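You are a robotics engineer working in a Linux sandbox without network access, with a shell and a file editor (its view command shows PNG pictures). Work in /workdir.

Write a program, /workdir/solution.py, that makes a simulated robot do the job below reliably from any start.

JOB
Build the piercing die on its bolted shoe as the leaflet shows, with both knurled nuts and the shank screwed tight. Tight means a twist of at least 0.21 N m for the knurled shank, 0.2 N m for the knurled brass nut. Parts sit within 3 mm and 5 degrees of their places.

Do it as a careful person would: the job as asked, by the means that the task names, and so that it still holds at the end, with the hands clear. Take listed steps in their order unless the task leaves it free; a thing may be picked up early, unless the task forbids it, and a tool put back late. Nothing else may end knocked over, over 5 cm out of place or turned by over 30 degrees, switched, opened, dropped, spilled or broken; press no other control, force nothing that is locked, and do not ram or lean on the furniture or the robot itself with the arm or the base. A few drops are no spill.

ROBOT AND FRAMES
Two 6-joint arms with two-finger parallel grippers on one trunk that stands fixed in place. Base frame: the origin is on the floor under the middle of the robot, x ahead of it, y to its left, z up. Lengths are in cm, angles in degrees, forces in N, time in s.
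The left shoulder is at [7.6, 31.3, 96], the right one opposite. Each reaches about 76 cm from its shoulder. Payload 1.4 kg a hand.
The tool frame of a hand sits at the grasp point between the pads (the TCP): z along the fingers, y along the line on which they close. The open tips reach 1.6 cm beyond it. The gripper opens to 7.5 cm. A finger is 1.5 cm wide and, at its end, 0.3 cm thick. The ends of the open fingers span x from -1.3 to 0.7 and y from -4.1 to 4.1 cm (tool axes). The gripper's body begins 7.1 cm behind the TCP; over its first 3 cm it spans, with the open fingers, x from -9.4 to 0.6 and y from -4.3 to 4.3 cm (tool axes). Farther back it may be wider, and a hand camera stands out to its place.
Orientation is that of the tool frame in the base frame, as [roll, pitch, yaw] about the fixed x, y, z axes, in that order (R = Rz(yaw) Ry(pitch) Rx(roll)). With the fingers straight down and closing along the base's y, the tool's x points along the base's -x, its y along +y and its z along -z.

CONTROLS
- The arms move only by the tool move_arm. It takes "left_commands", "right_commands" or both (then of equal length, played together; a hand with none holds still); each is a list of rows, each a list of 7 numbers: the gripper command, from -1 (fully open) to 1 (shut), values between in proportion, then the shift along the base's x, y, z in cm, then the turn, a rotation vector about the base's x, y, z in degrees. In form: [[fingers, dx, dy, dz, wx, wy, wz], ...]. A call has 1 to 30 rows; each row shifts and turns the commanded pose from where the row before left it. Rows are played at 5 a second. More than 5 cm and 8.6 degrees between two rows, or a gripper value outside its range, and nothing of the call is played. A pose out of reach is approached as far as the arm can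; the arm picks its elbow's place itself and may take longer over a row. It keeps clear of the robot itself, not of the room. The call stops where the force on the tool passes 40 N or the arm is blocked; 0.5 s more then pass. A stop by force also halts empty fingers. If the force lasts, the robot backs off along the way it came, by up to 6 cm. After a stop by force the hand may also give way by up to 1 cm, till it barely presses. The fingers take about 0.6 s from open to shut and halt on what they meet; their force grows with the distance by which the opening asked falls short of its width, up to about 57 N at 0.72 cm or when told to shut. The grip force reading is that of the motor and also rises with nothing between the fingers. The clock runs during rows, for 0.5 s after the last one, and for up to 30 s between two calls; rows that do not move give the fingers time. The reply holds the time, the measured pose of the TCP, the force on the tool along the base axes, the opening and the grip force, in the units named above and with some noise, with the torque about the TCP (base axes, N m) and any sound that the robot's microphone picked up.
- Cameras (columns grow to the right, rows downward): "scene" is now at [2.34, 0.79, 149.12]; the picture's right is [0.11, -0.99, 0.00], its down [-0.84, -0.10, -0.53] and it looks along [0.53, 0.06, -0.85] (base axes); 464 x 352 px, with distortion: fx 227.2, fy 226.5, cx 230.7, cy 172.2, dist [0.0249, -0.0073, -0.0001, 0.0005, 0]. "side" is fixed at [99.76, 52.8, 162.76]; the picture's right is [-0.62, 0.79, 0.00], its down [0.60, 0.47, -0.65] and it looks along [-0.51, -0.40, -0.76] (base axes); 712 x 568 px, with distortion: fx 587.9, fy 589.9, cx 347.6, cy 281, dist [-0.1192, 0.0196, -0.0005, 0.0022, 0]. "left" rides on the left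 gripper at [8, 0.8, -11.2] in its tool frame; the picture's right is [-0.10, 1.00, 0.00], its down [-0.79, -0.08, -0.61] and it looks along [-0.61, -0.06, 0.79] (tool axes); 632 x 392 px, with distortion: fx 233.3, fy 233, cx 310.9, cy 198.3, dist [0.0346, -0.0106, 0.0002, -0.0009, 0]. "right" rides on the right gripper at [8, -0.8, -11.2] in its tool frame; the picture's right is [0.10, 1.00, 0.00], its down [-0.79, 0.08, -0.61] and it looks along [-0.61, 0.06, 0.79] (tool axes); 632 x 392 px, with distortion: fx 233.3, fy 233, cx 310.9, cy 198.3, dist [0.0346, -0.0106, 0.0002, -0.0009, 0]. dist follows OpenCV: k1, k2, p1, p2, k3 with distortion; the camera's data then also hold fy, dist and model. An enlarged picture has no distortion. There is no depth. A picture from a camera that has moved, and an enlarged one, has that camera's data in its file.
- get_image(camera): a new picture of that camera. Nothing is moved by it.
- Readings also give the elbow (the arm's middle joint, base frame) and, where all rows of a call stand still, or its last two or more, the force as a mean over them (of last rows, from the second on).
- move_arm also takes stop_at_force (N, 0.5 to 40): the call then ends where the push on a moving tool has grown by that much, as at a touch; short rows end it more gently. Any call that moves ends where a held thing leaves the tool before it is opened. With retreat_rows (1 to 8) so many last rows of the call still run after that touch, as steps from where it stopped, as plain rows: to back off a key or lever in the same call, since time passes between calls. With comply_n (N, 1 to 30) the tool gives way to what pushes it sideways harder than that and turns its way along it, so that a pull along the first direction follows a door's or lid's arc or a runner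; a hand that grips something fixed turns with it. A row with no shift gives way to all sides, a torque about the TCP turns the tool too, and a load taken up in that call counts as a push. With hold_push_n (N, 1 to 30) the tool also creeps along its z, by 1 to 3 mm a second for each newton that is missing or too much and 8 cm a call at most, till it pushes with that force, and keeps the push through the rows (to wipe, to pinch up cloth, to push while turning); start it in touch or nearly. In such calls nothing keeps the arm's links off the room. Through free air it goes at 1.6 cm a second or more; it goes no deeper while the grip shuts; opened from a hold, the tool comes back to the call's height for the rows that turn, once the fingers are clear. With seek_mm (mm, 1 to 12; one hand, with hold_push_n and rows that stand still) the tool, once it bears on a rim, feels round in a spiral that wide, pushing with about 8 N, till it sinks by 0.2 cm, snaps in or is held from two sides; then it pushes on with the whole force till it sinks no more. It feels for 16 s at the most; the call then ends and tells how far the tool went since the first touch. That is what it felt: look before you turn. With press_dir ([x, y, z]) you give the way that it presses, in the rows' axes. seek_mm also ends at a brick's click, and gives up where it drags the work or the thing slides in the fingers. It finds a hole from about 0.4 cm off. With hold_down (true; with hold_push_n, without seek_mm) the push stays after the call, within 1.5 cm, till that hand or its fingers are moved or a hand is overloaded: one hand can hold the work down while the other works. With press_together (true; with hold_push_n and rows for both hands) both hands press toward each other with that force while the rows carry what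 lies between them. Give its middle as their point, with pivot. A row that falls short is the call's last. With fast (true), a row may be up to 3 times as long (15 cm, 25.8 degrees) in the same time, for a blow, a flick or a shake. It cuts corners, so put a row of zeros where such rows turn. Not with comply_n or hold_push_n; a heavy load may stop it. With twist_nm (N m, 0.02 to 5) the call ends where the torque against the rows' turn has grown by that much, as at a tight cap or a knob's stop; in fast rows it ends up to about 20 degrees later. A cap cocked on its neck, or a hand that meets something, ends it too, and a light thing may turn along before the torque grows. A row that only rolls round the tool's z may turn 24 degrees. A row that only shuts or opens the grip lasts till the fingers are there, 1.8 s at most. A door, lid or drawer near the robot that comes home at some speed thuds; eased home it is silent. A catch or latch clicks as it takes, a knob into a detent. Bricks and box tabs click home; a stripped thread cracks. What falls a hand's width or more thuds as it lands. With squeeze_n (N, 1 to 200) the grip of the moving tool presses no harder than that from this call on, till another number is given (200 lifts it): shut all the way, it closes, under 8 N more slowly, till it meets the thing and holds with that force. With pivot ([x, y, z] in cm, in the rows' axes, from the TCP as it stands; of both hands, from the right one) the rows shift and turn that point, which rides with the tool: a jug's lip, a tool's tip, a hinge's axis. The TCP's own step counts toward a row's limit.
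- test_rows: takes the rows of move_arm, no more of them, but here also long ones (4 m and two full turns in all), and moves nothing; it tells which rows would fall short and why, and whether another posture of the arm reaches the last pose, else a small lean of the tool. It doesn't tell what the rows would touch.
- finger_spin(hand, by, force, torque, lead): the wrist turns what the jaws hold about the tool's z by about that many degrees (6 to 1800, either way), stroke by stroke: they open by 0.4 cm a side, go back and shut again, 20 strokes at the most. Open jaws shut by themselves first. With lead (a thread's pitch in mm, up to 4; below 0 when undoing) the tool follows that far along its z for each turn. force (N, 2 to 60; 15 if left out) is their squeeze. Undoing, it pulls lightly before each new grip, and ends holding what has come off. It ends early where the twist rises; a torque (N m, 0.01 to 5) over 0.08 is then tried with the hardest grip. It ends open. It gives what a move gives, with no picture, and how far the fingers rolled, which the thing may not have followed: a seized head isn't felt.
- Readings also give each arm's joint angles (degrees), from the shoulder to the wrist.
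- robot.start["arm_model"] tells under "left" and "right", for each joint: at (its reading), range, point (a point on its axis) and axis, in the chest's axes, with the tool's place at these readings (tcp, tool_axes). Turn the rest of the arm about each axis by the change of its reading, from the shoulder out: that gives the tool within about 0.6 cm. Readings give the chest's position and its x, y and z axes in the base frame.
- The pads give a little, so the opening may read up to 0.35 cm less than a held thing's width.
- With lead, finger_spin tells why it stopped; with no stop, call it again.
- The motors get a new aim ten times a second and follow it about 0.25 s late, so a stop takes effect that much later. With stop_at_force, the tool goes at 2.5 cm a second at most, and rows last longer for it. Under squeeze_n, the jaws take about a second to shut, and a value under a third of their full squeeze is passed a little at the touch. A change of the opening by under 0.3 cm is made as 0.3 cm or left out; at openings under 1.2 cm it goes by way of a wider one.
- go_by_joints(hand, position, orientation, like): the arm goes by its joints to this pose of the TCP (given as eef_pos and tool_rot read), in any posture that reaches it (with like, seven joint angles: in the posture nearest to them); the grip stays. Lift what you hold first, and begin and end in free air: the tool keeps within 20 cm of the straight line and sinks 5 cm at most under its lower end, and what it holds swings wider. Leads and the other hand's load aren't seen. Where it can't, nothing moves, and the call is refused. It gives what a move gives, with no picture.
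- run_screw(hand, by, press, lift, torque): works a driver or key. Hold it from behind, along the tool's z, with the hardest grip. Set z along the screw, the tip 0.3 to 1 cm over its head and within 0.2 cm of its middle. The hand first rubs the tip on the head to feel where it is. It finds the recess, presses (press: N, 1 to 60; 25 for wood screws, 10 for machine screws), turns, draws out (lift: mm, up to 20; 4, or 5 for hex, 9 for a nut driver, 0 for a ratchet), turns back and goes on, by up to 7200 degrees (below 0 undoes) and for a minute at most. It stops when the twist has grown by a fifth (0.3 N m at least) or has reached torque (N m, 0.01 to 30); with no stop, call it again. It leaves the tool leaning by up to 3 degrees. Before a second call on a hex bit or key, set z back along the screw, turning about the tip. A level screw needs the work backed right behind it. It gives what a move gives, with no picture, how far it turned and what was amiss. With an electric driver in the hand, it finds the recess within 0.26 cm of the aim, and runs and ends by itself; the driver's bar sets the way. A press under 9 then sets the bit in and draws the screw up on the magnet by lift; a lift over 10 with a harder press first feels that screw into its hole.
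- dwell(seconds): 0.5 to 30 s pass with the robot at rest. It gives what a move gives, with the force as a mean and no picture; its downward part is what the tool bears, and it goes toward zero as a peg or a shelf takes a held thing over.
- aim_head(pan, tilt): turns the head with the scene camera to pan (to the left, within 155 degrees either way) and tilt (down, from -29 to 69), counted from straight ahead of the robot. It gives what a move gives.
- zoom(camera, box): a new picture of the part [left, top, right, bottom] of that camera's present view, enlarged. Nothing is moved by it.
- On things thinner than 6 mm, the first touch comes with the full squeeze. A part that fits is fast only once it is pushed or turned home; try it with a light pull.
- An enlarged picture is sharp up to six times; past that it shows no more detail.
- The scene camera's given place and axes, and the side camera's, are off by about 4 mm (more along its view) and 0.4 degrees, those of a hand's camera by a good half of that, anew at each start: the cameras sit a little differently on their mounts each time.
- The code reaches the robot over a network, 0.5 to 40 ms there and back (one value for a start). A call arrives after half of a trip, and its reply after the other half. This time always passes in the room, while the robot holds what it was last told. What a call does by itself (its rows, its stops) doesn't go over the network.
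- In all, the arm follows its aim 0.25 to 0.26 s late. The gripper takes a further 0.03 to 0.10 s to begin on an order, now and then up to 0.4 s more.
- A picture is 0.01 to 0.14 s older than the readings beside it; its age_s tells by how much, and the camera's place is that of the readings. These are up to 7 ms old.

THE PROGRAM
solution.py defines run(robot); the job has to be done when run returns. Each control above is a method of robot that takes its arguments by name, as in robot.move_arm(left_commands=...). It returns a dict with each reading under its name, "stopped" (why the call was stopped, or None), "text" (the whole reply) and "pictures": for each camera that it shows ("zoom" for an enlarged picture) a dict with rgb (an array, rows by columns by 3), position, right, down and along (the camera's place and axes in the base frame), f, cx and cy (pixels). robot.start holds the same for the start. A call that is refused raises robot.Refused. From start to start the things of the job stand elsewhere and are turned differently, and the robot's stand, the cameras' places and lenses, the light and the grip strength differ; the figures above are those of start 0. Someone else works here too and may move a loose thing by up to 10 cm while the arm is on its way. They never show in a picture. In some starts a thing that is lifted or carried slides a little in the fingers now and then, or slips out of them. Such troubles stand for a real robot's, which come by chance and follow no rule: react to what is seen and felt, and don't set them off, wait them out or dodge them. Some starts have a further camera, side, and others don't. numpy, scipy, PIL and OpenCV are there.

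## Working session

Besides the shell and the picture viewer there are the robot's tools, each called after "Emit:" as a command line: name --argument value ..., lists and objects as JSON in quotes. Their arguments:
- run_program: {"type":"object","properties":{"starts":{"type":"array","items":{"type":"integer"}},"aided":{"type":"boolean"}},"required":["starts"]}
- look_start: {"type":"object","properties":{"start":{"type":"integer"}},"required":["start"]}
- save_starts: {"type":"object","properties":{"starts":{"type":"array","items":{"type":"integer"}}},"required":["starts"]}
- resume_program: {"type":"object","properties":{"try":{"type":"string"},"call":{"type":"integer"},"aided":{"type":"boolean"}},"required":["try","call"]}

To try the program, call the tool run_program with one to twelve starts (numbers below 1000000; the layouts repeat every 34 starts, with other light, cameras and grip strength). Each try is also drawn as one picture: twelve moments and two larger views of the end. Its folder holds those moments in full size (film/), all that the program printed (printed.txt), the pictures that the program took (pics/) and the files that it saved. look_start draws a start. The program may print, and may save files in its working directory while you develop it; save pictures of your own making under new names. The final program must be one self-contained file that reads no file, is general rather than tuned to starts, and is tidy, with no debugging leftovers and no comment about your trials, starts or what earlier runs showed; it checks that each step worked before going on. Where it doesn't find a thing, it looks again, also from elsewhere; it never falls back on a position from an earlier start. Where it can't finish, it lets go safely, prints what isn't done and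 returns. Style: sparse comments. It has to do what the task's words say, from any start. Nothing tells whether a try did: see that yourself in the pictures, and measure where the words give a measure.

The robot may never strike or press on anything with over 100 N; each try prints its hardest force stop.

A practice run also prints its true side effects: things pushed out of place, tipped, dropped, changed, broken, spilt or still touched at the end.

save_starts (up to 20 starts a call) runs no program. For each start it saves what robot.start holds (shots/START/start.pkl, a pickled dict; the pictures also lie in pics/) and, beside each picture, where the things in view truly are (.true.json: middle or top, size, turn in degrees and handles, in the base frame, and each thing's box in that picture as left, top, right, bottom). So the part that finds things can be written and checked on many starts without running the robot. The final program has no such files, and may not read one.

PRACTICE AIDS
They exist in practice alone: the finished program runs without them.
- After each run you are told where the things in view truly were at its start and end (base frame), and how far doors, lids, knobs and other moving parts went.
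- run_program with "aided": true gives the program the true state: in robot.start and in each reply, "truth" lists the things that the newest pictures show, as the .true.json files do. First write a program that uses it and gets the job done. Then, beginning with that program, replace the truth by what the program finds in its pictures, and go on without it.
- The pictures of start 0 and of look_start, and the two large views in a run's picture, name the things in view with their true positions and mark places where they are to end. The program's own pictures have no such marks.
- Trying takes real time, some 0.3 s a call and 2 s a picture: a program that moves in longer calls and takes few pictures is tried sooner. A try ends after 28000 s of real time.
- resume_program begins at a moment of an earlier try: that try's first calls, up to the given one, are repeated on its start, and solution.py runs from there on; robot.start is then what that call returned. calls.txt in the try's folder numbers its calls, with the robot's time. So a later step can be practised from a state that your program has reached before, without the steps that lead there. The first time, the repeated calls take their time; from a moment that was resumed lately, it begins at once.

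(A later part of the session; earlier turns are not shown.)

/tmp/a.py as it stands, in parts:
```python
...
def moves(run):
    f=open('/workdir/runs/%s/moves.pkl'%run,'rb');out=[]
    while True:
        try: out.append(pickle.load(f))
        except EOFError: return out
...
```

```bash
cd /workdir; awk '$1>=305' runs/012_start2/log.txt | cut -c1-260 | grep -v checkpoint; echo; grep -v "   move\|found \| look \|checkpoint" runs/012_start7/log.txt | cut -c1-200 | tail -75
```

```text
305 355   check nut 0.67 [ 0.   -0.02  0.11  0.26  0.2  -0.  ] hand [ 0.1  -0.04 -0.01  0.    0.02 -0.15]
305 355   back [ 0.11 -0.09  0.06  0.05 -0.12 -0.34]
306 359       move [ 1  1 -1  1  1 -1] lag [-0.06  0.11 -0.17  0.33 -0.12 -0.38] bias [-0.16 -0.08  0.31 -0.25 -0.05 -0.1 ] play [0.27 0.96 0.37 0.33 0.36 0.37]
306 359   stroke 8 2016 left 0.19 2.38 13.6 [-0.06, 0.02, 0.04] [ 0.02  0.1   0.01  0.2  -0.1   0.29]
307 362       move [-1  1 -1  1 -1  1] lag [-0.09 -0.56  0.84 -0.36 -0.08 -0.1 ] bias [-0.07  0.39 -0.34  0.08  0.03 -0.01] play [0.27 0.96 0.37 0.33 0.36 0.37]
308 362   check nut 0.66 [ 0.01 -0.03  0.04  0.12  0.12 -0.  ] hand [-0.04  0.08  0.01  0.06  0.06  0.11]
308 362   back [ 0.03  0.2  -0.1   0.08  0.18  0.25]
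309 366       move [ 1  1 -1  1  1 -1] lag [-0.3   0.06 -0.39  0.81 -0.1  -0.94] bias [-0.07  0.39 -0.34  0.08  0.03 -0.01] play [0.27 0.96 0.37 0.33 0.36 0.37]
309 366   stroke 9 2240 left 0.11 2.4 18.5 [0.05, -0.13, 0.21] [-0.13  0.36 -0.12  0.31 -0.12  1.22]
310 370       move [-1  1 -1  1 -1  1] lag [ 0.09  0.46 -0.82  0.59  0.08  0.09] bias [-0.16  0.01  0.3  -0.45 -0.04 -0.09] play [0.27 0.96 0.37 0.33 0.36 0.37]
311 370   check nut 0.67 [-0.01 -0.02 -0.02  0.02  0.31 -0.  ] hand [ 0.07 -0.03  0.   -0.01 -0.03 -0.03]
311 370   back [ 0.08 -0.17  0.03  0.03 -0.27 -0.21]
312 374       move [ 1  1 -1  1  1 -1] lag [-0.38 -0.67  1.14 -0.63 -0.15 -1.22] bias [-0.16  0.01  0.3  -0.45 -0.04 -0.09] play [0.27 0.96 0.37 0.33 0.36 0.37]
312 374   stroke 10 2464 left 0.04 2.4 21.2 [0.02, -0.15, 0.25] [-0.12  0.34 -0.07 -0.07  0.48  1.43]
313 377       move [-1  1 -1  1 -1  1] lag [ 0.12 -0.43  0.73 -0.75 -0.14 -0.16] bias [-0.28  0.37 -0.27  0.22  0.08  0.06] play [0.27 0.96 0.37 0.33 0.36 0.37]
314 377   check nut 0.65 [-0.01 -0.02 -0.04  0.07  0.34 -0.  ] hand [ 0.04  0.01  0.03 -0.01 -0.1  -0.05]
314 377   back [ 0.02 -0.04 -0.01 -0.11  0.34 -0.03]
315 380    >> move_arm stopped in row 9 (right hand): the held thing left the tool; the commanded pose is now the measured one | right joints allow a turn about the tool's z of: [100.0, -130.0] / stopped in row 9 (right hand): the held thing left the tool; the
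315 380   stroke 11 2688 left -0.02 2.06 0.0 [0.04, -0.07, -0.03] [ 1.94  1.41  0.33 -2.35 -4.08 95.83]
316 384       move [-1  1 -1  1  1  1] lag [-0.29  0.68 -0.9   0.36  0.77  0.24] bias [ 0.01 -0.29  0.58 -0.13 -0.68 -0.18] play [0.27 0.96 0.37 0.33 0.37 0.37]
317 384       move [ 0  1  0 -1  1  0] lag [-0.1  -0.57  0.11 -0.57 -0.02  0.07] bias [ 0.01 -0.01  0.58  0.16 -0.67 -0.18] play [0.27 0.96 0.37 0.39 0.37 0.37]
318 385       move [ 0 -1  0 -1  0  1] lag [-0.04 -0.39  0.13 -0.29  0.07 -0.1 ] bias [ 0.01  0.15  0.58  0.25 -0.67 -0.13] play [0.27 1.03 0.37 0.41 0.37 0.37]
320 392       move [ 1 -1  1 -1 -1 -1] lag [-0.05  0.04  0.14 -0.3  -0.48 -2.1 ] bias [ 0.01  0.15  0.58  0.25 -0.67 -0.13] play [0.27 1.03 0.37 0.41 0.37 0.37]
320 392   tighten [  0.13  -0.56   1.05  -2.61  -4.   -16.74] [0.1, 0.26, 0.36] 2.33
321 397       move [ 1 -1  1 -1 -1 -1] lag [-0.11  0.02 -0.06  0.   -0.82 -3.26] bias [ 0.01  0.15  0.58  0.25 -0.67 -0.13] play [0.27 1.03 0.37 0.41 0.37 0.37]
321 397   tighten [  0.17  -0.14   0.33  -1.04  -4.11 -15.33] [0.17, 0.28, 0.53] 2.35
322 401       move [ 1  1 -1  1 -1 -1] lag [ 0.03 -0.24  0.39 -0.51 -0.79 -1.34] bias [ 0.01  0.15  0.58  0.25 -0.67 -0.13] play [0.27 1.03 0.37 0.41 0.37 0.37]
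322 401   tighten [  0.02   0.54  -1.05   1.28  -4.2  -17.2 ] [0.26, 0.06, 0.2] 2.35
323 402       move [ 0 -1 -1  1  0  0] lag [ 0.09  0.2  -0.31  0.04 -0.24  0.2 ] bias [ 0.01 -0.    0.81  0.22 -0.67 -0.13] play [0.27 1.02 0.37 0.41 0.37 0.37]
324 402   check nut 0.76 [-0.01 -0.03 -0.   -0.   -0.02  0.  ] hand [-0.06 -0.13 -0.02 -0.39  0.05  0.09]

191 184   dipped [-0.13  0.14 -0.24  0.42  0.73  2.72] [-3.6  3.   3.8]
193 184   probed [-0.11  0.12 -0.28 -0.24  0.33  2.75]
196 185   hover [ 0.03  0.06 -0.08 -0.18  0.39  2.9 ] 1.2
197 187   dipped [-0.08  0.2  -0.3   0.16  0.74  2.96] [ 3.5 -3.   2.9]
198 188   dipped [-0.08  0.2  -0.3   0.22  0.81  2.96] [-0.6  0.4  3.5]
200 188   probed [-0.14  0.26 -0.35 -0.09  0.61  2.91]
201 191   lowered [-0.06  0.12  3.14 -0.19 -0.61  0.53] [ 5.3 -4.  12.3] 
202 192   lowered [-0.05  0.09  3.88 -0.54 -0.98  0.38] [ 3.  -1.3 12.4] 
204 195   check spacer 0.30 [-0.01  0.04 -0.94 -0.12 -0.03  0.  ] hand [ 0.08 -0.04 -0.01 -0.1   0.02 -0.01]
204 195 SPACER 4 left cost 1.3 tilt 0 [24.86  4.38 74.  ] final
210 204   before grip [-0.08  0.05  0.07  0.5  -0.3   0.34] [-0.7  1.3 -0.7]
211 205   gripped 2.07 60.1 [-0.07  0.03  0.05  0.51 -0.3   0.36] [ 0.4  0.1 -0.1]
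218 211   hover [-0.05  0.01  0.09  0.29 -0.05 -0.07] 1.3
223 216   steered [ 0.1  -0.01  0.16  0.21 -0.17 -0.77] 1.1
224 217   dipped [-0.08  0.08 -0.57  0.47  0.42 -0.73] [-3.7  1.6  1.2]
225 219   lowered [-0.06  0.01 -0.05 -0.04  0.18  0.02] [-7.4  1.9  1.2] 
227 221   check spacer 0.88 [-0.03  0.04  0.02  0.25 -0.26 -0.  ] hand [ 0.13 -0.01  0.04 -0.06 -0.05  0.04]
227 221 STRIPPER 0 left cost 0.0 tilt 0 [33.62 52.63 74.  ] final
235 232   before grip [ 0.06  0.1   0.14 -0.   -0.05 -0.05] [ 0.2 -1.2  2.5]
236 233   gripped 4.56 60.0 [ 0.04  0.08  0.14 -0.   -0.05 -0.05] [ 0.7 -0.7  1.4]
242 244   hover [ 0.08  0.31 -0.06  0.38  0.24  0.  ] 5.3
243 245   steered [ 0.05 -0.01  0.08 -0.69  0.32 -0.  ] 0.8
244 247   dipped [ 0.    0.02 -0.18 -0.49  0.61  0.01] [ 0.5 -1.  -1.5]
245 248   dipped [-0.01  0.02 -0.83 -0.01  1.24  0.02] [ 3.9 -2.5 -1.3]
246 250   lowered [ 0.11 -0.07  0.33  0.    0.01 -0.16] [12.3 -9.7 -3.7] 
249 252   check stripper 1.02 [ 0.03 -0.03  0.04  0.58  0.44  0.06] hand [ 0.01 -0.01 -0.09 -0.1  -0.07  0.  ]
249 252 NUT -4 left cost 0.5 tilt 0 [27.89 -9.05 74.  ] final
258 261   before grip [ 0.11  0.05  0.02 -0.21 -0.89 -0.51] [ 1.8 -1.7 -1.3]
259 262   gripped 2.34 60.0 [ 0.13  0.03  0.   -0.32 -0.98 -0.55] [-1.2  0.7 -0.2]
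266 270   hover [ 0.03 -0.08 -0.05 -0.22  0.18  0.04] 1.6
268 272   steered [-0.04  0.02 -0.11 -0.14  0.18 -1.4 ] 0.5
269 274   dipped [-0.03 -0.03 -0.77 -0.02  0.64 -1.3 ] [ 8.1 -4.3  0.3]
270 277   first stroke 54 2.37 21.1 [-0.08  0.02  0.79 -0.17  0.92]
272 278   check nut 0.88 [-0.05 -0.    0.77  0.18  0.26  0.  ] hand [ 0.    0.   -0.05 -0.09 -0.26  0.05]
274 283   check nut 0.73 [-0.02 -0.02  0.74 -0.08  0.03  0.  ] hand [ 0.02  0.   -0.01 -0.02 -0.17 -0.  ]
274 283   back [-0.06 -0.11  0.15 -0.29 -0.1  -0.15]
275 287   stroke 0 228 left 0.77 2.37 17.1 [-0.04, -0.04, 0.09] [ 0.1  -0.02  0.13 -0.16  0.05  0.43]
279 292   check nut 0.72 [-0.02 -0.02  0.66 -0.03 -0.   -0.  ] hand [-0.07  0.05 -0.03  0.14 -0.14 -0.01]
279 292   back [ 0.31 -0.24  0.51 -0.48 -0.94  0.08]
280 296   stroke 1 456 left 0.74 2.4 22.9 [-0.03, 0.07, 0.07] [ 0.07 -0.01  0.44 -0.41 -0.45  0.35]
282 299   check nut 0.72 [-0.02 -0.02  0.58 -0.08  0.2   0.  ] hand [ 0.06  0.01 -0.01 -0.04 -0.37 -0.06]
282 299   back [-0.05 -0.03 -0.01 -0.17 -0.05 -0.01]
283 303   stroke 2 684 left 0.66 2.37 21.9 [-0.21, -0.16, 0.03] [ 0.02 -0.02 -0.05 -0.07  0.03  0.1 ]
285 307   check nut 0.73 [-0.01 -0.03  0.52 -0.15  0.17 -0.  ] hand [ 0.01  0.1  -0.06  0.18  0.05 -0.04]
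285 307   back [ 0.07  0.05 -0.02  0.16  0.05 -0.16]
286 311   stroke 3 912 left 0.58 2.37 16.6 [0.07, 0.15, 0.1] [-0.04  0.   -0.11 -0.19  0.06  0.13]
289 316   check nut 0.73 [ 0.   -0.03  0.44 -0.12  0.06  0.  ] hand [ 0.06 -0.01 -0.01 -0.05 -0.07  0.05]
289 316   back [ 0.09 -0.05 -0.04  0.24 -0.09 -0.24]
290 320   stroke 4 1140 left 0.52 2.4 22.9 [-0.12, -0.02, 0.08] [ 0.04 -0.03 -0.1  -0.3  -0.04  0.4 ]
292 323   check nut 0.74 [-0.01 -0.05  0.37 -0.25  0.14 -0.  ] hand [ 0.09  0.06 -0.01 -0.03 -0.17  0.04]
292 323   back [ 0.07  0.02  0.13 -0.02 -0.48  0.12]
293 327   stroke 5 1368 left 0.44 2.37 17.3 [-0.11, -0.06, 0.05] [ 0.03  0.06  0.02 -0.26  0.04  0.07]
295 331   check nut 0.74 [ 0.   -0.04  0.28 -0.27 -0.16 -0.  ] hand [ 0.13  0.11  0.01 -0.03 -0.17  0.05]
295 331   back [ 0.07  0.01 -0.04 -0.33 -0.07 -0.03]
296 335   stroke 6 1596 left 0.37 2.4 23.0 [-0.09, -0.07, 0.09] [ 0.03  0.08 -0.1  -0.12 -0.17 -0.  ]
298 339   check nut 0.70 [-0.01 -0.02  0.19 -0.06  0.27 -0.  ] hand [ 0.06 -0.03 -0.02 -0.06 -0.12  0.02]
298 339   back [-0.   -0.11 -0.09 -0.08 -0.18 -0.1 ]
299 343   stroke 7 1824 left 0.28 2.37 16.1 [-0.15, -0.13, 0.06] [ 0.07  0.04 -0.17  0.08  0.09 -0.  ]
301 347   check nut 0.67 [ 0.   -0.04  0.12 -0.2  -0.07 -0.  ] hand [ 0.05 -0.   -0.03 -0.13 -0.07 -0.03]
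301 347   back [-0.02 -0.01 -0.01  0.1   0.12  0.03]
302 351   stroke 8 2052 left 0.19 2.4 22.9 [-0.18, -0.05, 0.08] [ 0.06  0.02 -0.07 -0.32 -0.02 -0.03]
304 355   check nut 0.69 [ 0.   -0.04  0.03 -0.29 -0.03 -0.  ] hand [ 0.08  0.06 -0.01 -0.07 -0.1   0.02]
304 355   back [ 0.07  0.   -0.03 -0.35 -0.23 -0.16]
305 358   stroke 9 2280 left 0.12 2.4 23.0 [-0.2, -0.09, 0.12] [ 0.24  0.16 -0.18 -0.04  0.04  0.74]
307 363   check nut 0.65 [ 0.   -0.01 -0.05  0.   -0.08 -0.  ] hand [ 0.06 -0.03  0.   -0.12 -0.2   0.02]
307 363   back [-0.1  -0.02 -0.08  0.22  0.05 -0.1 ]
308 367   stroke 10 2508 left 0.03 2.37 23.8 [-0.16, -0.04, 0.16] [ 0.33  0.1  -0.07 -0.17 -0.43  1.41]
310 370   check nut 0.62 [-0.   -0.01 -0.06  0.13  0.05  0.  ] hand [ 0.06  0.04 -0.01  0.05 -0.15  0.07]
310 370   back [ 0.06 -0.07  0.11 -0.18 -0.1   0.15]
311 374    >> move_arm stopped in row 10 (left hand): the held thing left the tool; the commanded pose is now the measured one | left joints allow a turn about the tool's z of: [70.0, -160.0] / stoppe
311 374   stroke 11 2736 left -0.05 2.13 0.3 [-0.09, -0.01, 0.12] [ 1.08 -1.39  0.32 -3.41  0.83 70.15]
315 386   tighten [  0.    -1.06   2.14  -3.51  -4.12 -17.6 ] [-0.01, 0.03, 0.31] 2.31
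316 390   tighten [  0.1   -0.89   1.68  -2.01  -4.53 -16.19] [-0.07, -0.06, 0.38] 2.31
317 394   tighten [  0.19  -0.11   0.07   0.27  -4.77 -15.86] [-0.2, 0.06, 0.39] 2.31
319 396   check nut 0.96 [-0.01  0.01 -0.03 -0.1   0.02  0.  ] hand [-0.05  0.18  0.03  0.12  0.19 -0.04]
```

```bash
cd /workdir; ls runs/012_start7 | head -20; grep -v "   move\|found \|checkpoint" runs/012_start6/log.txt | cut -c1-220 | tail -130
```

```text
calls.txt
film
film.png
log.txt
moves.pkl
pics
printed.txt
solution.py
state
tr
1 0 mount [  7.72   0.63 -11.06]
2 0 mount [  8.31  -0.65 -11.44]
25 19 bearings left 0.80 [ 0.43  0.52 -0.11  2.04 -0.34 -3.57] [1.5  1.65 1.46 1.92 2.41 2.16]
27 22 bearings left 0.88 [ 0.13  0.01 -0.07  0.25  0.04 -0.16] [0.35 0.33 0.34 0.5  0.61 0.46]
29 24 bearings left 0.86 [ 0.04  0.04 -0.02  0.15  0.16 -0.26] [0.31 0.31 0.31 0.45 0.5  0.42]
32 36 bearings right 0.76 [-0.34  0.11 -0.08  0.81  0.04 -4.31] [1.49 1.61 1.33 1.9  2.41 2.17]
34 38 bearings right 0.84 [ 0.08  0.03  0.03  0.07 -0.3  -0.05] [0.3  0.3  0.3  0.47 0.56 0.42]
36 40 bearings right 0.90 [ 0.21 -0.09 -0.17 -0.52 -0.37 -0.04] [0.31 0.31 0.32 0.48 0.49 0.41]
36 40 PILLAR -8.5 left cost 3.2 tilt 30 [52.99 35.07 74.6 ] final
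39 50   look pillar 0.90 body [ 0.03 -0.01 -0.    0.26  0.32  0.  ] hand [-0.04  0.01  0.29 -0.04 -0.09  0.01]
41 51   look pillar 0.94 body [ 0.    0.    0.    0.13 -0.03  0.  ] hand [-0.05 -0.   -0.01 -0.01  0.    0.01]
42 53   before grip [-0.04 -0.03  0.01 -0.09  0.22  0.18] [-6.  -0.8  2.4]
43 54   gripped 1.48 49.8 [-0.06 -0.04 -0.08 -0.09  0.23  0.18] [1.6 0.9 3.3]
47 60   seat look 1.00 0.82 held [ 0.   -0.02  0.01  0.22 -0.4  -0.  ] hand [ 0.1  -0.02 -0.31  0.63 -0.47 -0.35]
50 61   seat look 1.00 0.82 held [-0.01 -0.01  0.04  0.08  0.07  0.  ] hand [-0.07  0.16 -0.13  0.14  0.03 -0.09]
50 61   hover [-0.26  0.33  0.06  0.41  0.44 -0.16] 7.4
53 64   steered [ 0.06 -0.03  0.16 -0.47 -0.14  0.09] 0.6
54 65   dipped [-0.06  0.06 -0.17 -0.4   0.01  0.08] [-4.1  2.6 -0.2]
55 67   dipped [-0.08  0.03 -0.91 -0.43  0.09  0.05] [ 3.  -2.9 -0.9]
56 68   lowered [-0.01 -0.09  0.08 -0.5  -0.26 -0.06] [ 7.1 -5.5  3. ] 
58 69   check pillar 0.93 [ 0.03 -0.   -0.03  0.2  -0.16 -0.  ] hand [ 0.08  0.01 -0.02  0.04  0.08  0.08]
58 69 PILLAR 8.5 left cost 0.0 tilt 0 [51.85 30.18 74.6 ] final
60 74   look pillar 0.78 body [-0.    0.09 -0.    0.68 -0.05  0.  ] hand [-0.01 -0.04  0.3  -0.11  0.01  0.  ]
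62 75   look pillar 0.83 body [-0.   -0.01 -0.    0.14  0.1   0.  ] hand [ 0.03  0.08  0.01  0.   -0.02  0.  ]
66 79   before grip [ 0.13 -0.    0.07 -0.04 -0.47 -0.31] [-6.1 -0.1 -1.6]
67 80   gripped 1.48 50.3 [ 0.13  0.    0.08 -0.04 -0.52 -0.47] [-4.6  0.2 -0.1]
71 85   seat look 0.78 0.78 held [ 0.02  0.03 -0.03  0.28  0.2  -0.  ] hand [-0.06 -0.04 -0.05 -0.18  0.11  0.1 ]
74 86   seat look 0.75 0.78 held [ 0.01 -0.01 -0.   -0.15  0.03 -0.  ] hand [ 0.01  0.02  0.    0.16  0.05 -0.05]
74 86   hover [ 0.04  0.04  0.03  0.12  0.12 -0.05] 0.9
75 88   dipped [-0.08  0.12 -0.34  0.36  0.53  0.02] [-2.8  0.5 -0.8]
76 89   dipped [-0.12  0.14 -0.93  0.57  0.91  0.14] [-2.6  0.7 -0.1]
77 90   lowered [-0.06  0.02  0.04 -0.   -0.    0.  ] [-1.4  2.3 -3.7] 
79 91   check pillar 0.71 [-0.01 -0.02 -0.   -0.03  0.38 -0.  ] hand [ 0.12 -0.03  0.01 -0.14 -0.13  0.06]
79 91 SPRING -8.5 right cost 0.5 tilt 0 [ 34.65 -13.01  74.  ] final
82 102   look spring 0.96 body [ 0.1   0.06 -0.   -0.03  0.01  0.  ] hand [-0.06 -0.04  0.05  0.26 -0.08 -0.  ]
84 103   look spring 0.95 body [-0.    0.01  0.   -0.02 -0.02  0.  ] hand [ 0.06 -0.12 -0.02  0.04  0.04  0.01]
85 105   before grip [ 0.06  0.08  0.05 -0.08  0.08  0.06] [ 0.9 -0.2  2.5]
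86 106   gripped 3.04 50.4 [ 0.04  0.09 -0.09 -0.22 -0.17  0.09] [0.1 0.  2.2]
90 110   seat look 0.89 0.77 held [-0.    0.   -0.04 -0.07 -0.06  0.  ] hand [-0.21  0.12  0.11  0.    0.09 -0.2 ]
93 112   seat look 0.88 0.77 held [-0.03  0.06 -0.07  1.23  0.85 -0.  ] hand [-0.04  0.09 -0.07 -0.11 -0.    0.13]
93 112   hover [-0.15  0.27 -0.01  1.1   0.87  0.14] 5.2
94 113   steered [-0.01  0.02  0.01  0.35  0.72  0.59] 0.8
95 114   dipped [-0.21 -0.05 -0.57  0.07  1.53  0.62] [-0.6  0.  -0.7]
96 117   lowered [ 0.02  0.13  0.09  0.1   0.15 -0.  ] [1.7 0.8 1.5] 
98 118   check spring 0.83 [ 0.03 -0.02 -0.06  0.31  0.24  0.  ] hand [ 0.1   0.05 -0.05  0.07 -0.01 -0.08]
98 118 SPRING 8.5 right cost 1.9 tilt 20 [ 51.92 -42.01  74.  ] final
100 124   look spring 0.99 body [ 0.07 -0.3  -0.   -0.09  0.04  0.  ] hand [ 0.31  0.29  0.17  0.8  -0.26  0.06]
102 125   look spring 0.96 body [ 0.   -0.01  0.   -0.07  0.05  0.  ] hand [-0.01  0.07 -0.03  0.16 -0.12  0.01]
103 126   before grip [-0.05  0.01 -0.11 -0.02  0.01 -0.01] [-4.   0.3  2.4]
104 128   gripped 3.12 49.8 [-0.06  0.03 -0.15  0.    0.1   0.01] [-3.8 -0.2  1.3]
108 133   seat look 0.97 0.91 held [ 0.03 -0.    0.01  0.07  0.24 -0.  ] hand [-0.15  0.05 -0.25 -0.35 -0.09  0.57]
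111 134   seat look 0.96 0.89 held [-0.07  0.    0.07  0.06 -0.13  0.  ] hand [ 0.05 -0.1  -0.04 -0.16 -0.03 -0.08]
111 134   hover [ 0.12 -0.04  0.3   0.14 -0.4  -0.13] 2.0
113 136   steered [-0.03 -0.05 -0.13  0.16  0.03 -0.16] 0.7
114 138   dipped [-0.24 -0.22 -1.04 -0.56  0.84 -0.16] [-5.3 -5.6 -2.4]
115 140   lowered [-0.15  0.2   0.22  0.03 -0.01  0.32] [3.2 2.3 3.9] 
117 142   check spring 0.84 [ 0.01 -0.09 -0.01  0.12  0.17 -0.  ] hand [ 0.14 -0.16 -0.02 -0.24  0.04 -0.19]
117 142 BUSH -8.5 right cost 1.3 tilt 0 [ 41.5  -31.22  74.  ] final
119 146   look bush 0.87 body [ 0.07 -0.28 -0.   -0.03  0.03  0.  ] hand [-0.04  0.09  0.31  0.2  -0.14  0.  ]
121 147   look bush 0.84 body [-0.   -0.   -0.   -0.03  0.07  0.  ] hand [ 0.02  0.01  0.03  0.09 -0.24  0.  ]
123 150   before grip [-0.16  0.01 -0.04  0.03  0.31  0.02] [-2.5  0.2 -0.7]
124 151   gripped 2.24 50.1 [-0.12  0.01 -0.06  0.03  0.2   0.02] [-0.9  0.3  1.3]
128 156   seat look 0.72 0.84 held [-0.02 -0.03  0.09 -0.42 -0.18 -0.  ] hand [-0.16  0.1  -0.08 -0.03 -0.04 -0.51]
131 158   seat look 0.71 0.84 held [ 0.01 -0.04 -0.01  0.38 -0.04 -0.  ] hand [ 0.01 -0.04  0.06 -0.07  0.04  0.24]
131 158   hover [ 0.07 -0.21  0.5  -0.06 -0.29  0.4 ] 4.8
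136 162   steered [ 0.04  0.01 -0.02  0.58 -0.25 -0.19] 0.9
137 163   dipped [-0.2  -0.12 -0.95  0.11  0.67 -0.2 ] [-8.8 -4.7 -1.1]
138 165   lowered [ 0.05  0.07  0.18 -0.24 -0.1   0.19] [3.5 1.8 4.8] 
140 166   check bush 0.84 [-0.04  0.01 -0.05 -0.3   0.13 -0.  ] hand [ 0.17  0.01 -0.09  0.13 -0.1  -0.02]
140 166 BUSH 8.5 right cost 2.1 tilt -15 [ 56.76 -27.7   74.  ] final
142 170   look bush 0.87 body [ 0.01 -0.09 -0.    0.02 -0.06  0.  ] hand [ 0.    0.03  0.21 -0.08  0.24  0.01]
144 171   look bush 0.81 body [-0.    0.01 -0.    0.08 -0.03  0.  ] hand [ 0.02 -0.06  0.01 -0.23  0.09  0.  ]
147 174   before grip [ 0.04 -0.   -0.05 -0.21 -0.09 -0.13] [ 4.3 -0.2 -1.9]
148 175   gripped 2.28 50.1 [ 0.08 -0.02 -0.05 -0.29 -0.2  -0.19] [ 3.3 -0.2  0.2]
153 184   seat look 0.79 0.77 held [ 0.01 -0.01 -0.06 -0.45 -0.46 -0.  ] hand [ 0.06 -0.06 -0.05 -0.91 -0.09 -0.07]
156 186   seat look 0.79 0.73 held [ 0.   -0.   -0.01 -0.14 -0.17 -0.  ] hand [-0.01 -0.03 -0.14  0.05 -0.01  0.04]
156 186   hover [ 0.22 -0.07  0.51  0.14 -0.88  0.01] 3.3
160 189   steered [-0.04 -0.05 -0.19  0.44  0.05 -1.49] 0.9
161 191   dipped [-0.18 -0.12 -1.19 -0.06  0.89 -1.49] [-10.3  -5.6  -1.9]
162 192   lowered [ 0.06  0.05  0.01  0.05 -0.02 -0.06] [ 0.7 -0.4  3.6] 
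164 194   check bush 0.85 [ 0.01 -0.04 -0.08 -0.98 -0.04 -0.  ] hand [-0.01 -0.06 -0.09  0.02 -0.12 -0.03]
164 194 HOLDER 0 right cost 0.0 tilt 0 [ 30.66 -36.61  74.  ] final
166 198   look holder 1.03 body [-0.05 -0.32 -0.   -0.02  0.05  0.23] hand [ 0.02  0.09  0.29  0.11 -0.27 -0.01]
168 199   look holder 1.03 body [-0.01 -0.01 -0.   -0.02  0.06 -0.04] hand [ 0.06  0.12  0.03  0.06 -0.21  0.  ]
170 201   before grip [-0.02  0.02 -0.08  0.04 -0.15  0.05] [1.2 1.1 2.9]
171 202   gripped 0.87 50.2 [-0.05  0.03 -0.1   0.1  -0.02  0.14] [-0.4 -0.3  2.1]
172 204    >> move_arm stopped in row 4 (right hand): the held thing left the tool; the commanded pose is now the measured one | right joints allow a turn about the tool's z of: [80.0, -160.0] / stopped in row 4 (right h
172 204 TROUBLE the holder could not be lifted
Traceback (most recent call last):
  File "solution.py", line 1877, in run
    job.fit(seat)
    ~~~~~~~^^^^^^
  File "solution.py", line 1766, in fit
    self.take(body, carry)
    ~~~~~~~~~^^^^^^^^^^^^^
  File "solution.py", line 1569, in take
    raise Trouble(f'the {body.name} could not be lifted')
<run_path>.Trouble: the holder could not be lifted

During handling of the above exception, another exception occurred:

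Traceback (most recent call last):
  File "solution.py", line 1880, in run
    job.recover()
    ~~~~~~~~~~~^^
  File "solution.py", line 1784, in recover
    self.survey()
    ~~~~~~~~~~~^^
  File "solution.py", line 1431, in survey
    self.park(arm)
    ~~~~~~~~~^^^^^
  File "solution.py", line 1425, in park
    arm.follow(arm.sweep(route(Room(self.things(arm.held)), arm, arm.home, arm.opening)))
    ~~~~~~~~~~^^^^^^^^^^^^^^^^^^^^^^^^^^^^^^^^^^^^^^^^^^^^^^^^^^^^^^^^^^^^^^^^^^^^^^^^^^^
  File "solution.py", line 1064, in follow
    lead = self.play * way - self.bias - self.sag(q)
                                         ~~~~~~~~^^^
  File "solution.py", line 1052, in sag
    rise = jacobian(self.side, q, apply(self.in_hand, self.held.shape.centre))[2] / 100
                                                      ^^^^^^^^^^^^^^^
AttributeError: 'NoneType' object has no attribute 'shape'
```

```bash
cd /workdir; grep -v "   move\|found \|checkpoint" runs/012_start0/log.txt | cut -c1-220 | tail -90
```

```text
1 0 mount [  8.18   0.74 -11.02]
2 0 mount [  8.3   -0.91 -11.42]
19 18 bearings left 0.76 [-0.54 -1.02  0.12  1.97  0.86 -1.73] [1.46 1.65 1.37 1.78 2.5  2.17]
21 21 bearings left 0.86 [ 0.05  0.06 -0.04  0.11  0.17  0.01] [0.32 0.31 0.31 0.47 0.56 0.43]
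23 23 bearings left 0.86 [ 0.18 -0.02  0.01 -0.12 -0.32 -0.08] [0.31 0.31 0.31 0.46 0.47 0.41]
26 34 bearings right 0.83 [-0.64 -0.74  0.06 -1.77 -1.5   2.37] [1.55 1.59 1.43 2.08 2.26 2.17]
28 36 bearings right 0.91 [ 0.07 -0.12 -0.25 -0.25 -0.04 -0.02] [0.37 0.35 0.35 0.56 0.62 0.47]
28 36 PILLAR -8.5 left cost 3.4 tilt 30 [59.08 50.86 74.6 ] final
31 47   look pillar 0.93 body [ 0.44  0.37  0.   -0.09 -0.11 -0.  ] hand [-0.44 -0.16 -0.13  0.08  0.18  0.08]
33 48   look pillar 0.94 body [-0.   -0.    0.   -0.02 -0.22  0.  ] hand [ 0.01  0.05 -0.06  0.02  0.02  0.  ]
39 54   before grip [ 0.32  0.17  0.6   0.41 -0.74 -0.02] [10.9  4.7  1.3]
40 55   gripped 1.5 56.5 [ 0.08  0.04 -0.07  0.11 -0.15 -0.07] [ 2.6  1.6 -0.9]
44 62   seat look 0.98 0.89 held [ 0.   -0.01  0.05  0.03  0.38 -0.  ] hand [ 0.05  0.1  -0.02  0.16  0.69 -0.33]
47 63   seat look 0.95 0.91 held [-0.01  0.03  0.01 -0.12 -0.09 -0.  ] hand [ 0.03  0.08  0.03  0.15 -0.19  0.1 ]
47 63   hover [-0.04  0.17  0.24  0.07 -0.12  0.15] 4.3
49 65   steered [-0.02 -0.01 -0.   -0.51 -0.14  1.36] 0.6
50 66   dipped [-0.05  0.02 -0.36 -0.35  0.04  1.37] [-3.7  3.2  0. ]
51 67   dipped [-0.04  0.07 -1.07 -0.11  0.34  1.43] [-5.   4.3 -0.5]
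52 68   lowered [ 0.07 -0.02  0.13 -0.04 -0.11 -0.16] [ 7.  -5.2  3.4] 
54 70   check pillar 0.93 [ 0.01 -0.03  0.01  0.07 -0.    0.  ] hand [-0.02 -0.02 -0.    0.03  0.01 -0.01]
54 70 PILLAR 8.5 left cost 3.2 tilt 30 [60.54 46.09 74.6 ] final
56 74   look pillar 0.92 body [ 0.42  0.18 -0.    0.07 -0.2   0.  ] hand [-0.18 -0.06  0.01 -0.01  0.06  0.01]
58 75   look pillar 0.92 body [-0.    0.01  0.01 -0.13 -0.13 -0.  ] hand [ 0.06 -0.13 -0.07 -0.03  0.02 -0.  ]
60 77   before grip [-0.   -0.02  0.01 -0.01  0.05 -0.  ] [1.4 0.3 2.3]
61 78   gripped 1.5 56.4 [-0.05 -0.03 -0.31 -0.04  0.19 -0.03] [ 0.7 -0.7  1.8]
65 83   seat look 1.04 0.92 held [-0.02  0.01 -0.03  0.4   0.7   0.  ] hand [-0.01  0.01  0.22  0.08  0.04  0.23]
68 84   seat look 1.02 0.91 held [-0.01 -0.    0.05 -0.04  0.17 -0.  ] hand [ 0.08  0.08 -0.11 -0.07  0.09 -0.11]
68 84   hover [-0.08  0.14 -0.11 -0.13  0.42 -0.41] 2.2
69 85   steered [-0.07  0.03 -0.12 -0.52  0.36  0.21] 0.7
70 87   dipped [-0.02  0.04 -0.46 -0.43  0.53  0.24] [-1.8 -0.8  0.2]
71 88   lowered [ 0.04  0.01  0.05  0.05 -0.16  0.11] [-2.5  1.4  0.9] 
73 89   check pillar 0.97 [0.   0.01 0.01 0.03 0.34 0.  ] hand [ 0.01 -0.04  0.08 -0.07 -0.2  -0.02]
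73 89 SPRING -8.5 right cost 2.8 tilt 25 [ 52.37 -18.15  74.  ] final
76 99   look spring 0.95 body [ 0.15  0.04 -0.    0.    0.04 -0.  ] hand [-0.13 -0.11  0.24 -0.09 -0.45 -0.01]
78 100   look spring 0.95 body [-0.    0.    0.    0.01  0.03 -0.  ] hand [ 0.02 -0.08 -0.04 -0.03 -0.09 -0.  ]
79 102   before grip [-0.06 -0.   -0.11  0.08 -0.21 -0.24] [-6.  -2.7  2.2]
80 103   gripped 3.12 56.7 [-0.1   0.02 -0.22  0.06 -0.04 -0.26] [-0.2 -0.1  1.8]
84 108   seat look 1.00 0.88 held [-0.04  0.01  0.04 -0.28  0.09  0.  ] hand [-0.11 -0.04 -0.1  -0.07  0.07  0.13]
87 109   seat look 1.00 0.89 held [ 0.01  0.01 -0.02 -0.06  0.03 -0.  ] hand [ 0.04 -0.11 -0.01 -0.03 -0.05 -0.12]
87 109   hover [ 0.04 -0.25 -0.19 -0.11 -0.08  0.  ] 4.0
92 113   steered [ 0.01  0.01  0.24  0.86  0.   -0.7 ] 1.1
93 115   dipped [-0.08 -0.07 -0.44  0.39  0.55 -0.77] [3.6 2.2 0.9]
94 116   dipped [-0.14 -0.13 -1.03  0.14  0.86 -0.78] [1.2 1.  0.4]
95 119   lowered [ 0.11  0.08  0.3   0.1  -0.08  0.02] [-0.4 -0.4  1. ] 
97 120   check spring 0.85 [ 0.11  0.02  0.08  0.21  0.17 -0.  ] hand [ 0.06 -0.16 -0.02 -0.03  0.15 -0.06]
97 120 SPRING 8.5 right cost 4.0 tilt 0 [ 51.34 -44.81  74.  ] [33.  6. 74.]
99 125   look spring 0.99 body [ 0.08 -0.1  -0.   -0.03  0.06 -0.  ] hand [-0.12  0.    0.05  0.24 -0.42 -0.  ]
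101 126   look spring 0.98 body [-0.   -0.01  0.01 -0.04  0.01 -0.  ] hand [ 0.04  0.15 -0.09  0.1  -0.02 -0.  ]
102 128   before grip [-0.08  0.02  0.02  0.01  0.03 -0.05] [ 4.3 -0.7  2. ]
103 129   gripped 3.12 57.0 [-0.17 -0.   -0.19 -0.07  0.32 -0.06] [-0.6 -0.1  3. ]
104 131    >> move_arm stopped in row 4 (right hand): the held thing left the tool; the commanded pose is now the measured one | right joints allow a turn about the tool's z of: [180.0, -60.0] / stopped in row 4 (right h
104 131 TROUBLE the spring could not be lifted
Traceback (most recent call last):
  File "solution.py", line 1877, in run
    job.fit(seat)
    ~~~~~~~^^^^^^
  File "solution.py", line 1766, in fit
    self.take(body, carry)
    ~~~~~~~~~^^^^^^^^^^^^^
  File "solution.py", line 1569, in take
    raise Trouble(f'the {body.name} could not be lifted')
<run_path>.Trouble: the spring could not be lifted

During handling of the above exception, another exception occurred:

Traceback (most recent call last):
  File "solution.py", line 1880, in run
    job.recover()
    ~~~~~~~~~~~^^
  File "solution.py", line 1784, in recover
    self.survey()
    ~~~~~~~~~~~^^
  File "solution.py", line 1431, in survey
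    self.park(arm)
    ~~~~~~~~~^^^^^
  File "solution.py", line 1425, in park
    arm.follow(arm.sweep(route(Room(self.things(arm.held)), arm, arm.home, arm.opening)))
    ~~~~~~~~~~^^^^^^^^^^^^^^^^^^^^^^^^^^^^^^^^^^^^^^^^^^^^^^^^^^^^^^^^^^^^^^^^^^^^^^^^^^^
  File "solution.py", line 1064, in follow
    lead = self.play * way - self.bias - self.sag(q)
                                         ~~~~~~~~^^^
  File "solution.py", line 1052, in sag
    rise = jacobian(self.side, q, apply(self.in_hand, self.held.shape.centre))[2] / 100
                                                      ^^^^^^^^^^^^^^^
AttributeError: 'NoneType' object has no attribute 'shape'
```

```bash
cd /workdir; ls runs/012_start6/film runs/012_start0/film; cat runs/012_start6/printed.txt | tail; grep -v "   move\|found \|checkpoint" runs/011_start6/log.txt | cut -c1-200 | tail -12; /usr/bin/env python3 - <<'E'
import pickle
for r in ('012_start6','012_start0'):
    f=open(f'/workdir/runs/{r}/moves.pkl','rb'); L=[]
    while True:
        try: L.append(pickle.load(f))
        except EOFError: break
    print(L[-1][2]['text'])
E
```

```text
runs/012_start0/film:
00_0s.png
01_8s.png
02_23s.png
03_28s.png
04_43s.png
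05_54s.png
06_67s.png
07_80s.png
08_94s.png
09_101s.png
10_115s.png
11_131s.png

runs/012_start6/film:
00_0s.png
01_19s.png
02_30s.png
03_51s.png
04_67s.png
05_86s.png
06_97s.png
07_117s.png
08_133s.png
09_158s.png
10_175s.png
11_204s.png
576 879 HOLDER 0 right cost 0.0 tilt 0 [ 30.66 -36.62  74.  ] final
578 885   look holder 0.84 body [-0.34 -0.26 -0.   -0.04  0.06  0.01] hand [ 0.13  0.08  0.26  0.26 -0.35 -0.  ]
580 886   look holder 0.93 body [ 0.01 -0.01  0.   -0.07  0.07  0.19] hand [-0.11  0.08 -0.01  0.16 -0.24 -0.02]
585 890   before grip [-0.06  0.06  0.47  0.34  0.07 -0.03] [-4.   0.6  9.4]
586 891   gripped 2.24 48.0 [-0.07  0.06  0.47  0.35  0.08 -0.03] [-1.9  1.4  9.5]
586 891 TROUBLE the fingers missed the holder
606 895 HOLDER 0 right cost 0.0 tilt 0 [ 30.77 -36.88  74.  ] final
608 901   look holder 0.92 body [-0.29 -0.25 -0.   -0.06  0.06 -0.04] hand [ 0.1   0.08  0.12  0.35 -0.34 -0.  ]
610 902   look holder 0.87 body [ 0.01 -0.01 -0.   -0.03  0.05  0.02] hand [-0.08  0.14  0.01  0.06 -0.18 -0.  ]
615 906   before grip [-0.12  0.02  0.43  0.07  0.19  0.05] [-4.6  1.7  6.2]
616 908   gripped 2.24 47.6 [-0.12  0.02  0.44  0.07  0.2   0.05] [-3.9  1.9  5.8]
616 908 TROUBLE the fingers missed the holder
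t: 204.1
left_eef_pos: [8.55, 52.25, 100.3]
left_tool_rot: [179.4, 0.4, -97.6]
left_ft_force: [0.3, 0.0, 0.2]
left_moment: [0.01, -0.03, -0.01]
left_gripper_width: 2.51
left_grasp_force: 0.1
left_joint angles: [-82.9, -1.1, 0.0, 100.4, 80.3, 90.6, -0.5]
left_elbow: [6.2, 31.48, 122.41]
right_eef_pos: [30.5, -37.29, 81.16]
right_tool_rot: [-179.5, 0.1, 124.7]
right_ft_force: [0.7, 0.2, 0.0]
right_moment: [0.02, 0.01, 0.0]
right_gripper_width: 0.0
right_grasp_force: 38.9
right_joint angles: [-21.7, 17.0, 0.0, 126.2, 36.9, 90.5, 33.6]
right_elbow: [14.99, -33.61, 121.2]
right joints allow a turn about the tool's z of: [80.0, -160.0]
chest position: [-0.01, 0.01, 96.01]
chest axes: [[1.0, 0.0, 0.0], [0.0, 1.0, 0.0], [0.0, 0.0, 1.0]]
head pan, tilt: [-0.1, 56.9]
stopped in row 4 (right hand): the held thing left the tool; the commanded pose is now the measured one
t: 131.0
left_eef_pos: [9.0, 52.47, 100.15]
left_tool_rot: [179.7, 0.7, -97.8]
left_ft_force: [0.5, -0.2, -0.2]
left_moment: [-0.02, -0.01, 0.01]
left_gripper_width: 2.5
left_grasp_force: 0.0
left_joint angles: [-82.2, -0.8, 0.0, 100.4, 79.7, 90.3, 0.0]
left_elbow: [6.21, 31.61, 122.41]
right_eef_pos: [52.15, -44.22, 81.72]
right_tool_rot: [179.1, 1.1, -134.8]
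right_ft_force: [-0.9, 1.4, 1.8]
right_moment: [0.0, 0.0, 0.03]
right_gripper_width: 0.0
right_grasp_force: 42.9
right_joint angles: [-13.2, 62.6, 0.0, 46.5, 71.1, 88.6, -58.4]
right_elbow: [30.8, -35.81, 108.21]
right joints allow a turn about the tool's z of: [180.0, -60.0]
chest position: [-0.03, -0.01, 96.01]
chest axes: [[1.0, 0.0, 0.0], [0.0, 1.0, 0.0], [0.0, 0.0, 1.0]]
head pan, tilt: [0.0, 56.9]
stopped in row 4 (right hand): the held thing left the tool; the commanded pose is now the measured one
```

View /workdir/runs/012_start6/film.png

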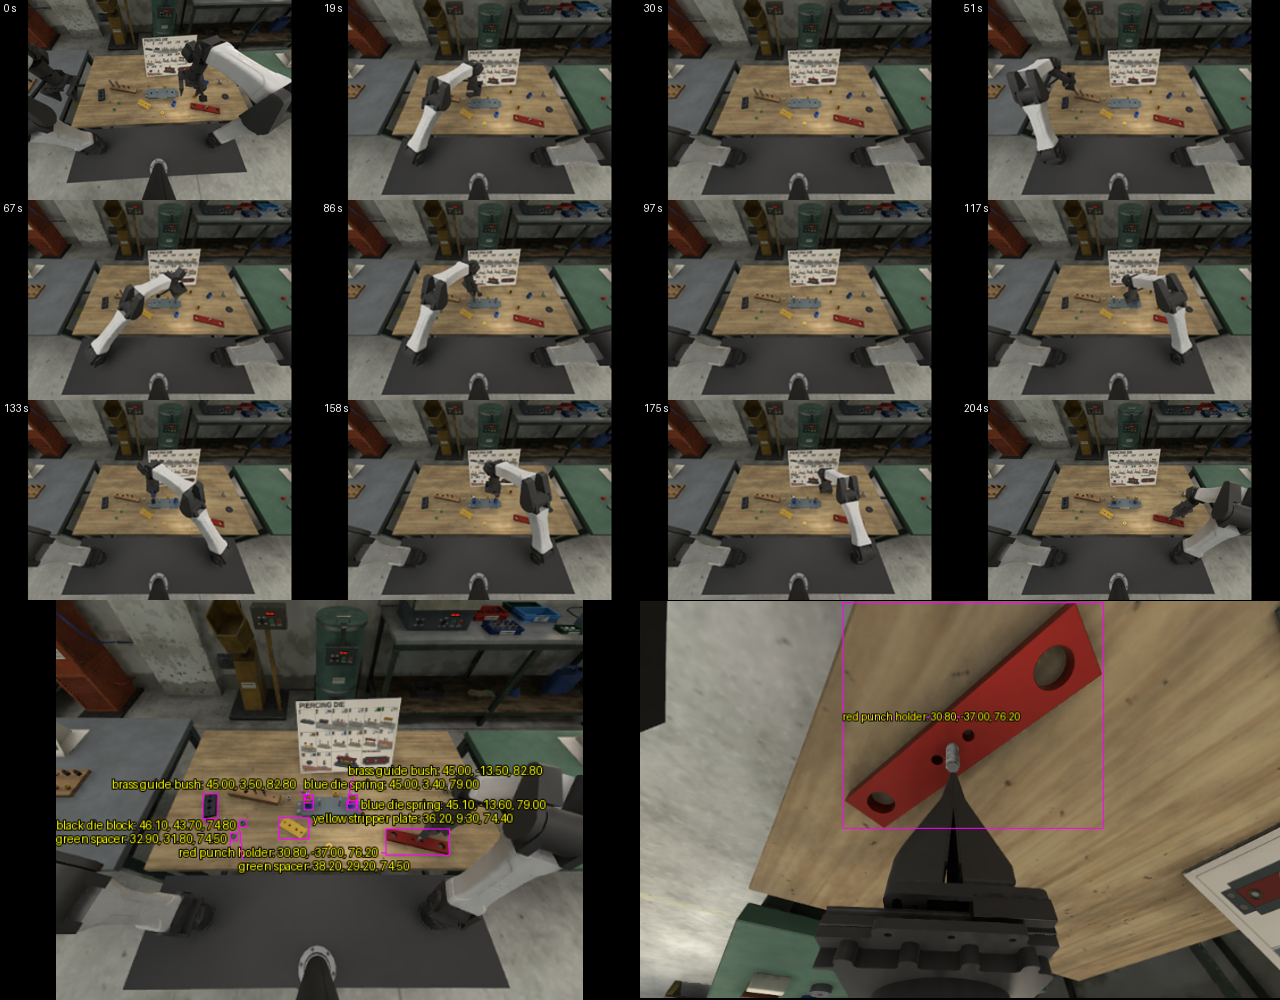

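```bash
cd /workdir; for r in runs/009* runs/010* runs/011* runs/012*; do echo $r $(grep -c "gripped" $r/log.txt) lifts; grep "left the tool\|TROUBLE" $r/log.txt | cut -c1-130; done; cat runs/012_start6/printed.txt | head; tail -5 runs/012_start6/calls.txt
```

```text
runs/009_start0 1 lifts
84 88 TROUBLE the block did not go in
runs/009_start2 1 lifts
49 63 TROUBLE the assembly was not recognised
runs/009_start6 1 lifts
54 66 TROUBLE the assembly was not recognised
runs/009_start7 7 lifts
runs/010_start2 0 lifts
runs/010_start6 0 lifts
runs/010_start7 0 lifts
runs/011_start0 3 lifts
136 206 TROUBLE the pin is not where it was
150 211 TROUBLE no pin can be taken
runs/011_start2 10 lifts
308 502 TROUBLE the pillar is not where it was
322 505 TROUBLE no pillar can be taken
runs/011_start6 20 lifts
136 242 TROUBLE the fingers missed the button
198 326 TROUBLE the pin is not where it was
527 832 TROUBLE the fingers missed the bush
528 833    >> move_arm stopped in row 4 (right hand): the held thing left the tool; the commanded pose is now the measured one | r
586 891 TROUBLE the fingers missed the holder
616 908 TROUBLE the fingers missed the holder
runs/011_start7 1 lifts
84 88 TROUBLE the block did not go in
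runs/012_start0 4 lifts
104 131    >> move_arm stopped in row 4 (right hand): the held thing left the tool; the commanded pose is now the measured one | r
104 131 TROUBLE the spring could not be lifted
runs/012_start2 8 lifts
39 49 TROUBLE the block is not where it was
315 380    >> move_arm stopped in row 9 (right hand): the held thing left the tool; the commanded pose is now the measured one | r
runs/012_start6 7 lifts
172 204    >> move_arm stopped in row 4 (right hand): the held thing left the tool; the commanded pose is now the measured one | r
172 204 TROUBLE the holder could not be lifted
runs/012_start7 8 lifts
154 158 TROUBLE the spacer is not where it was
311 374    >> move_arm stopped in row 10 (left hand): the held thing left the tool; the commanded pose is now the measured one | l
168 199.0 s zoom
169 199.9 s move_arm
170 201.2 s move_arm
171 202.3 s move_arm
172 204.1 s move_arm
```

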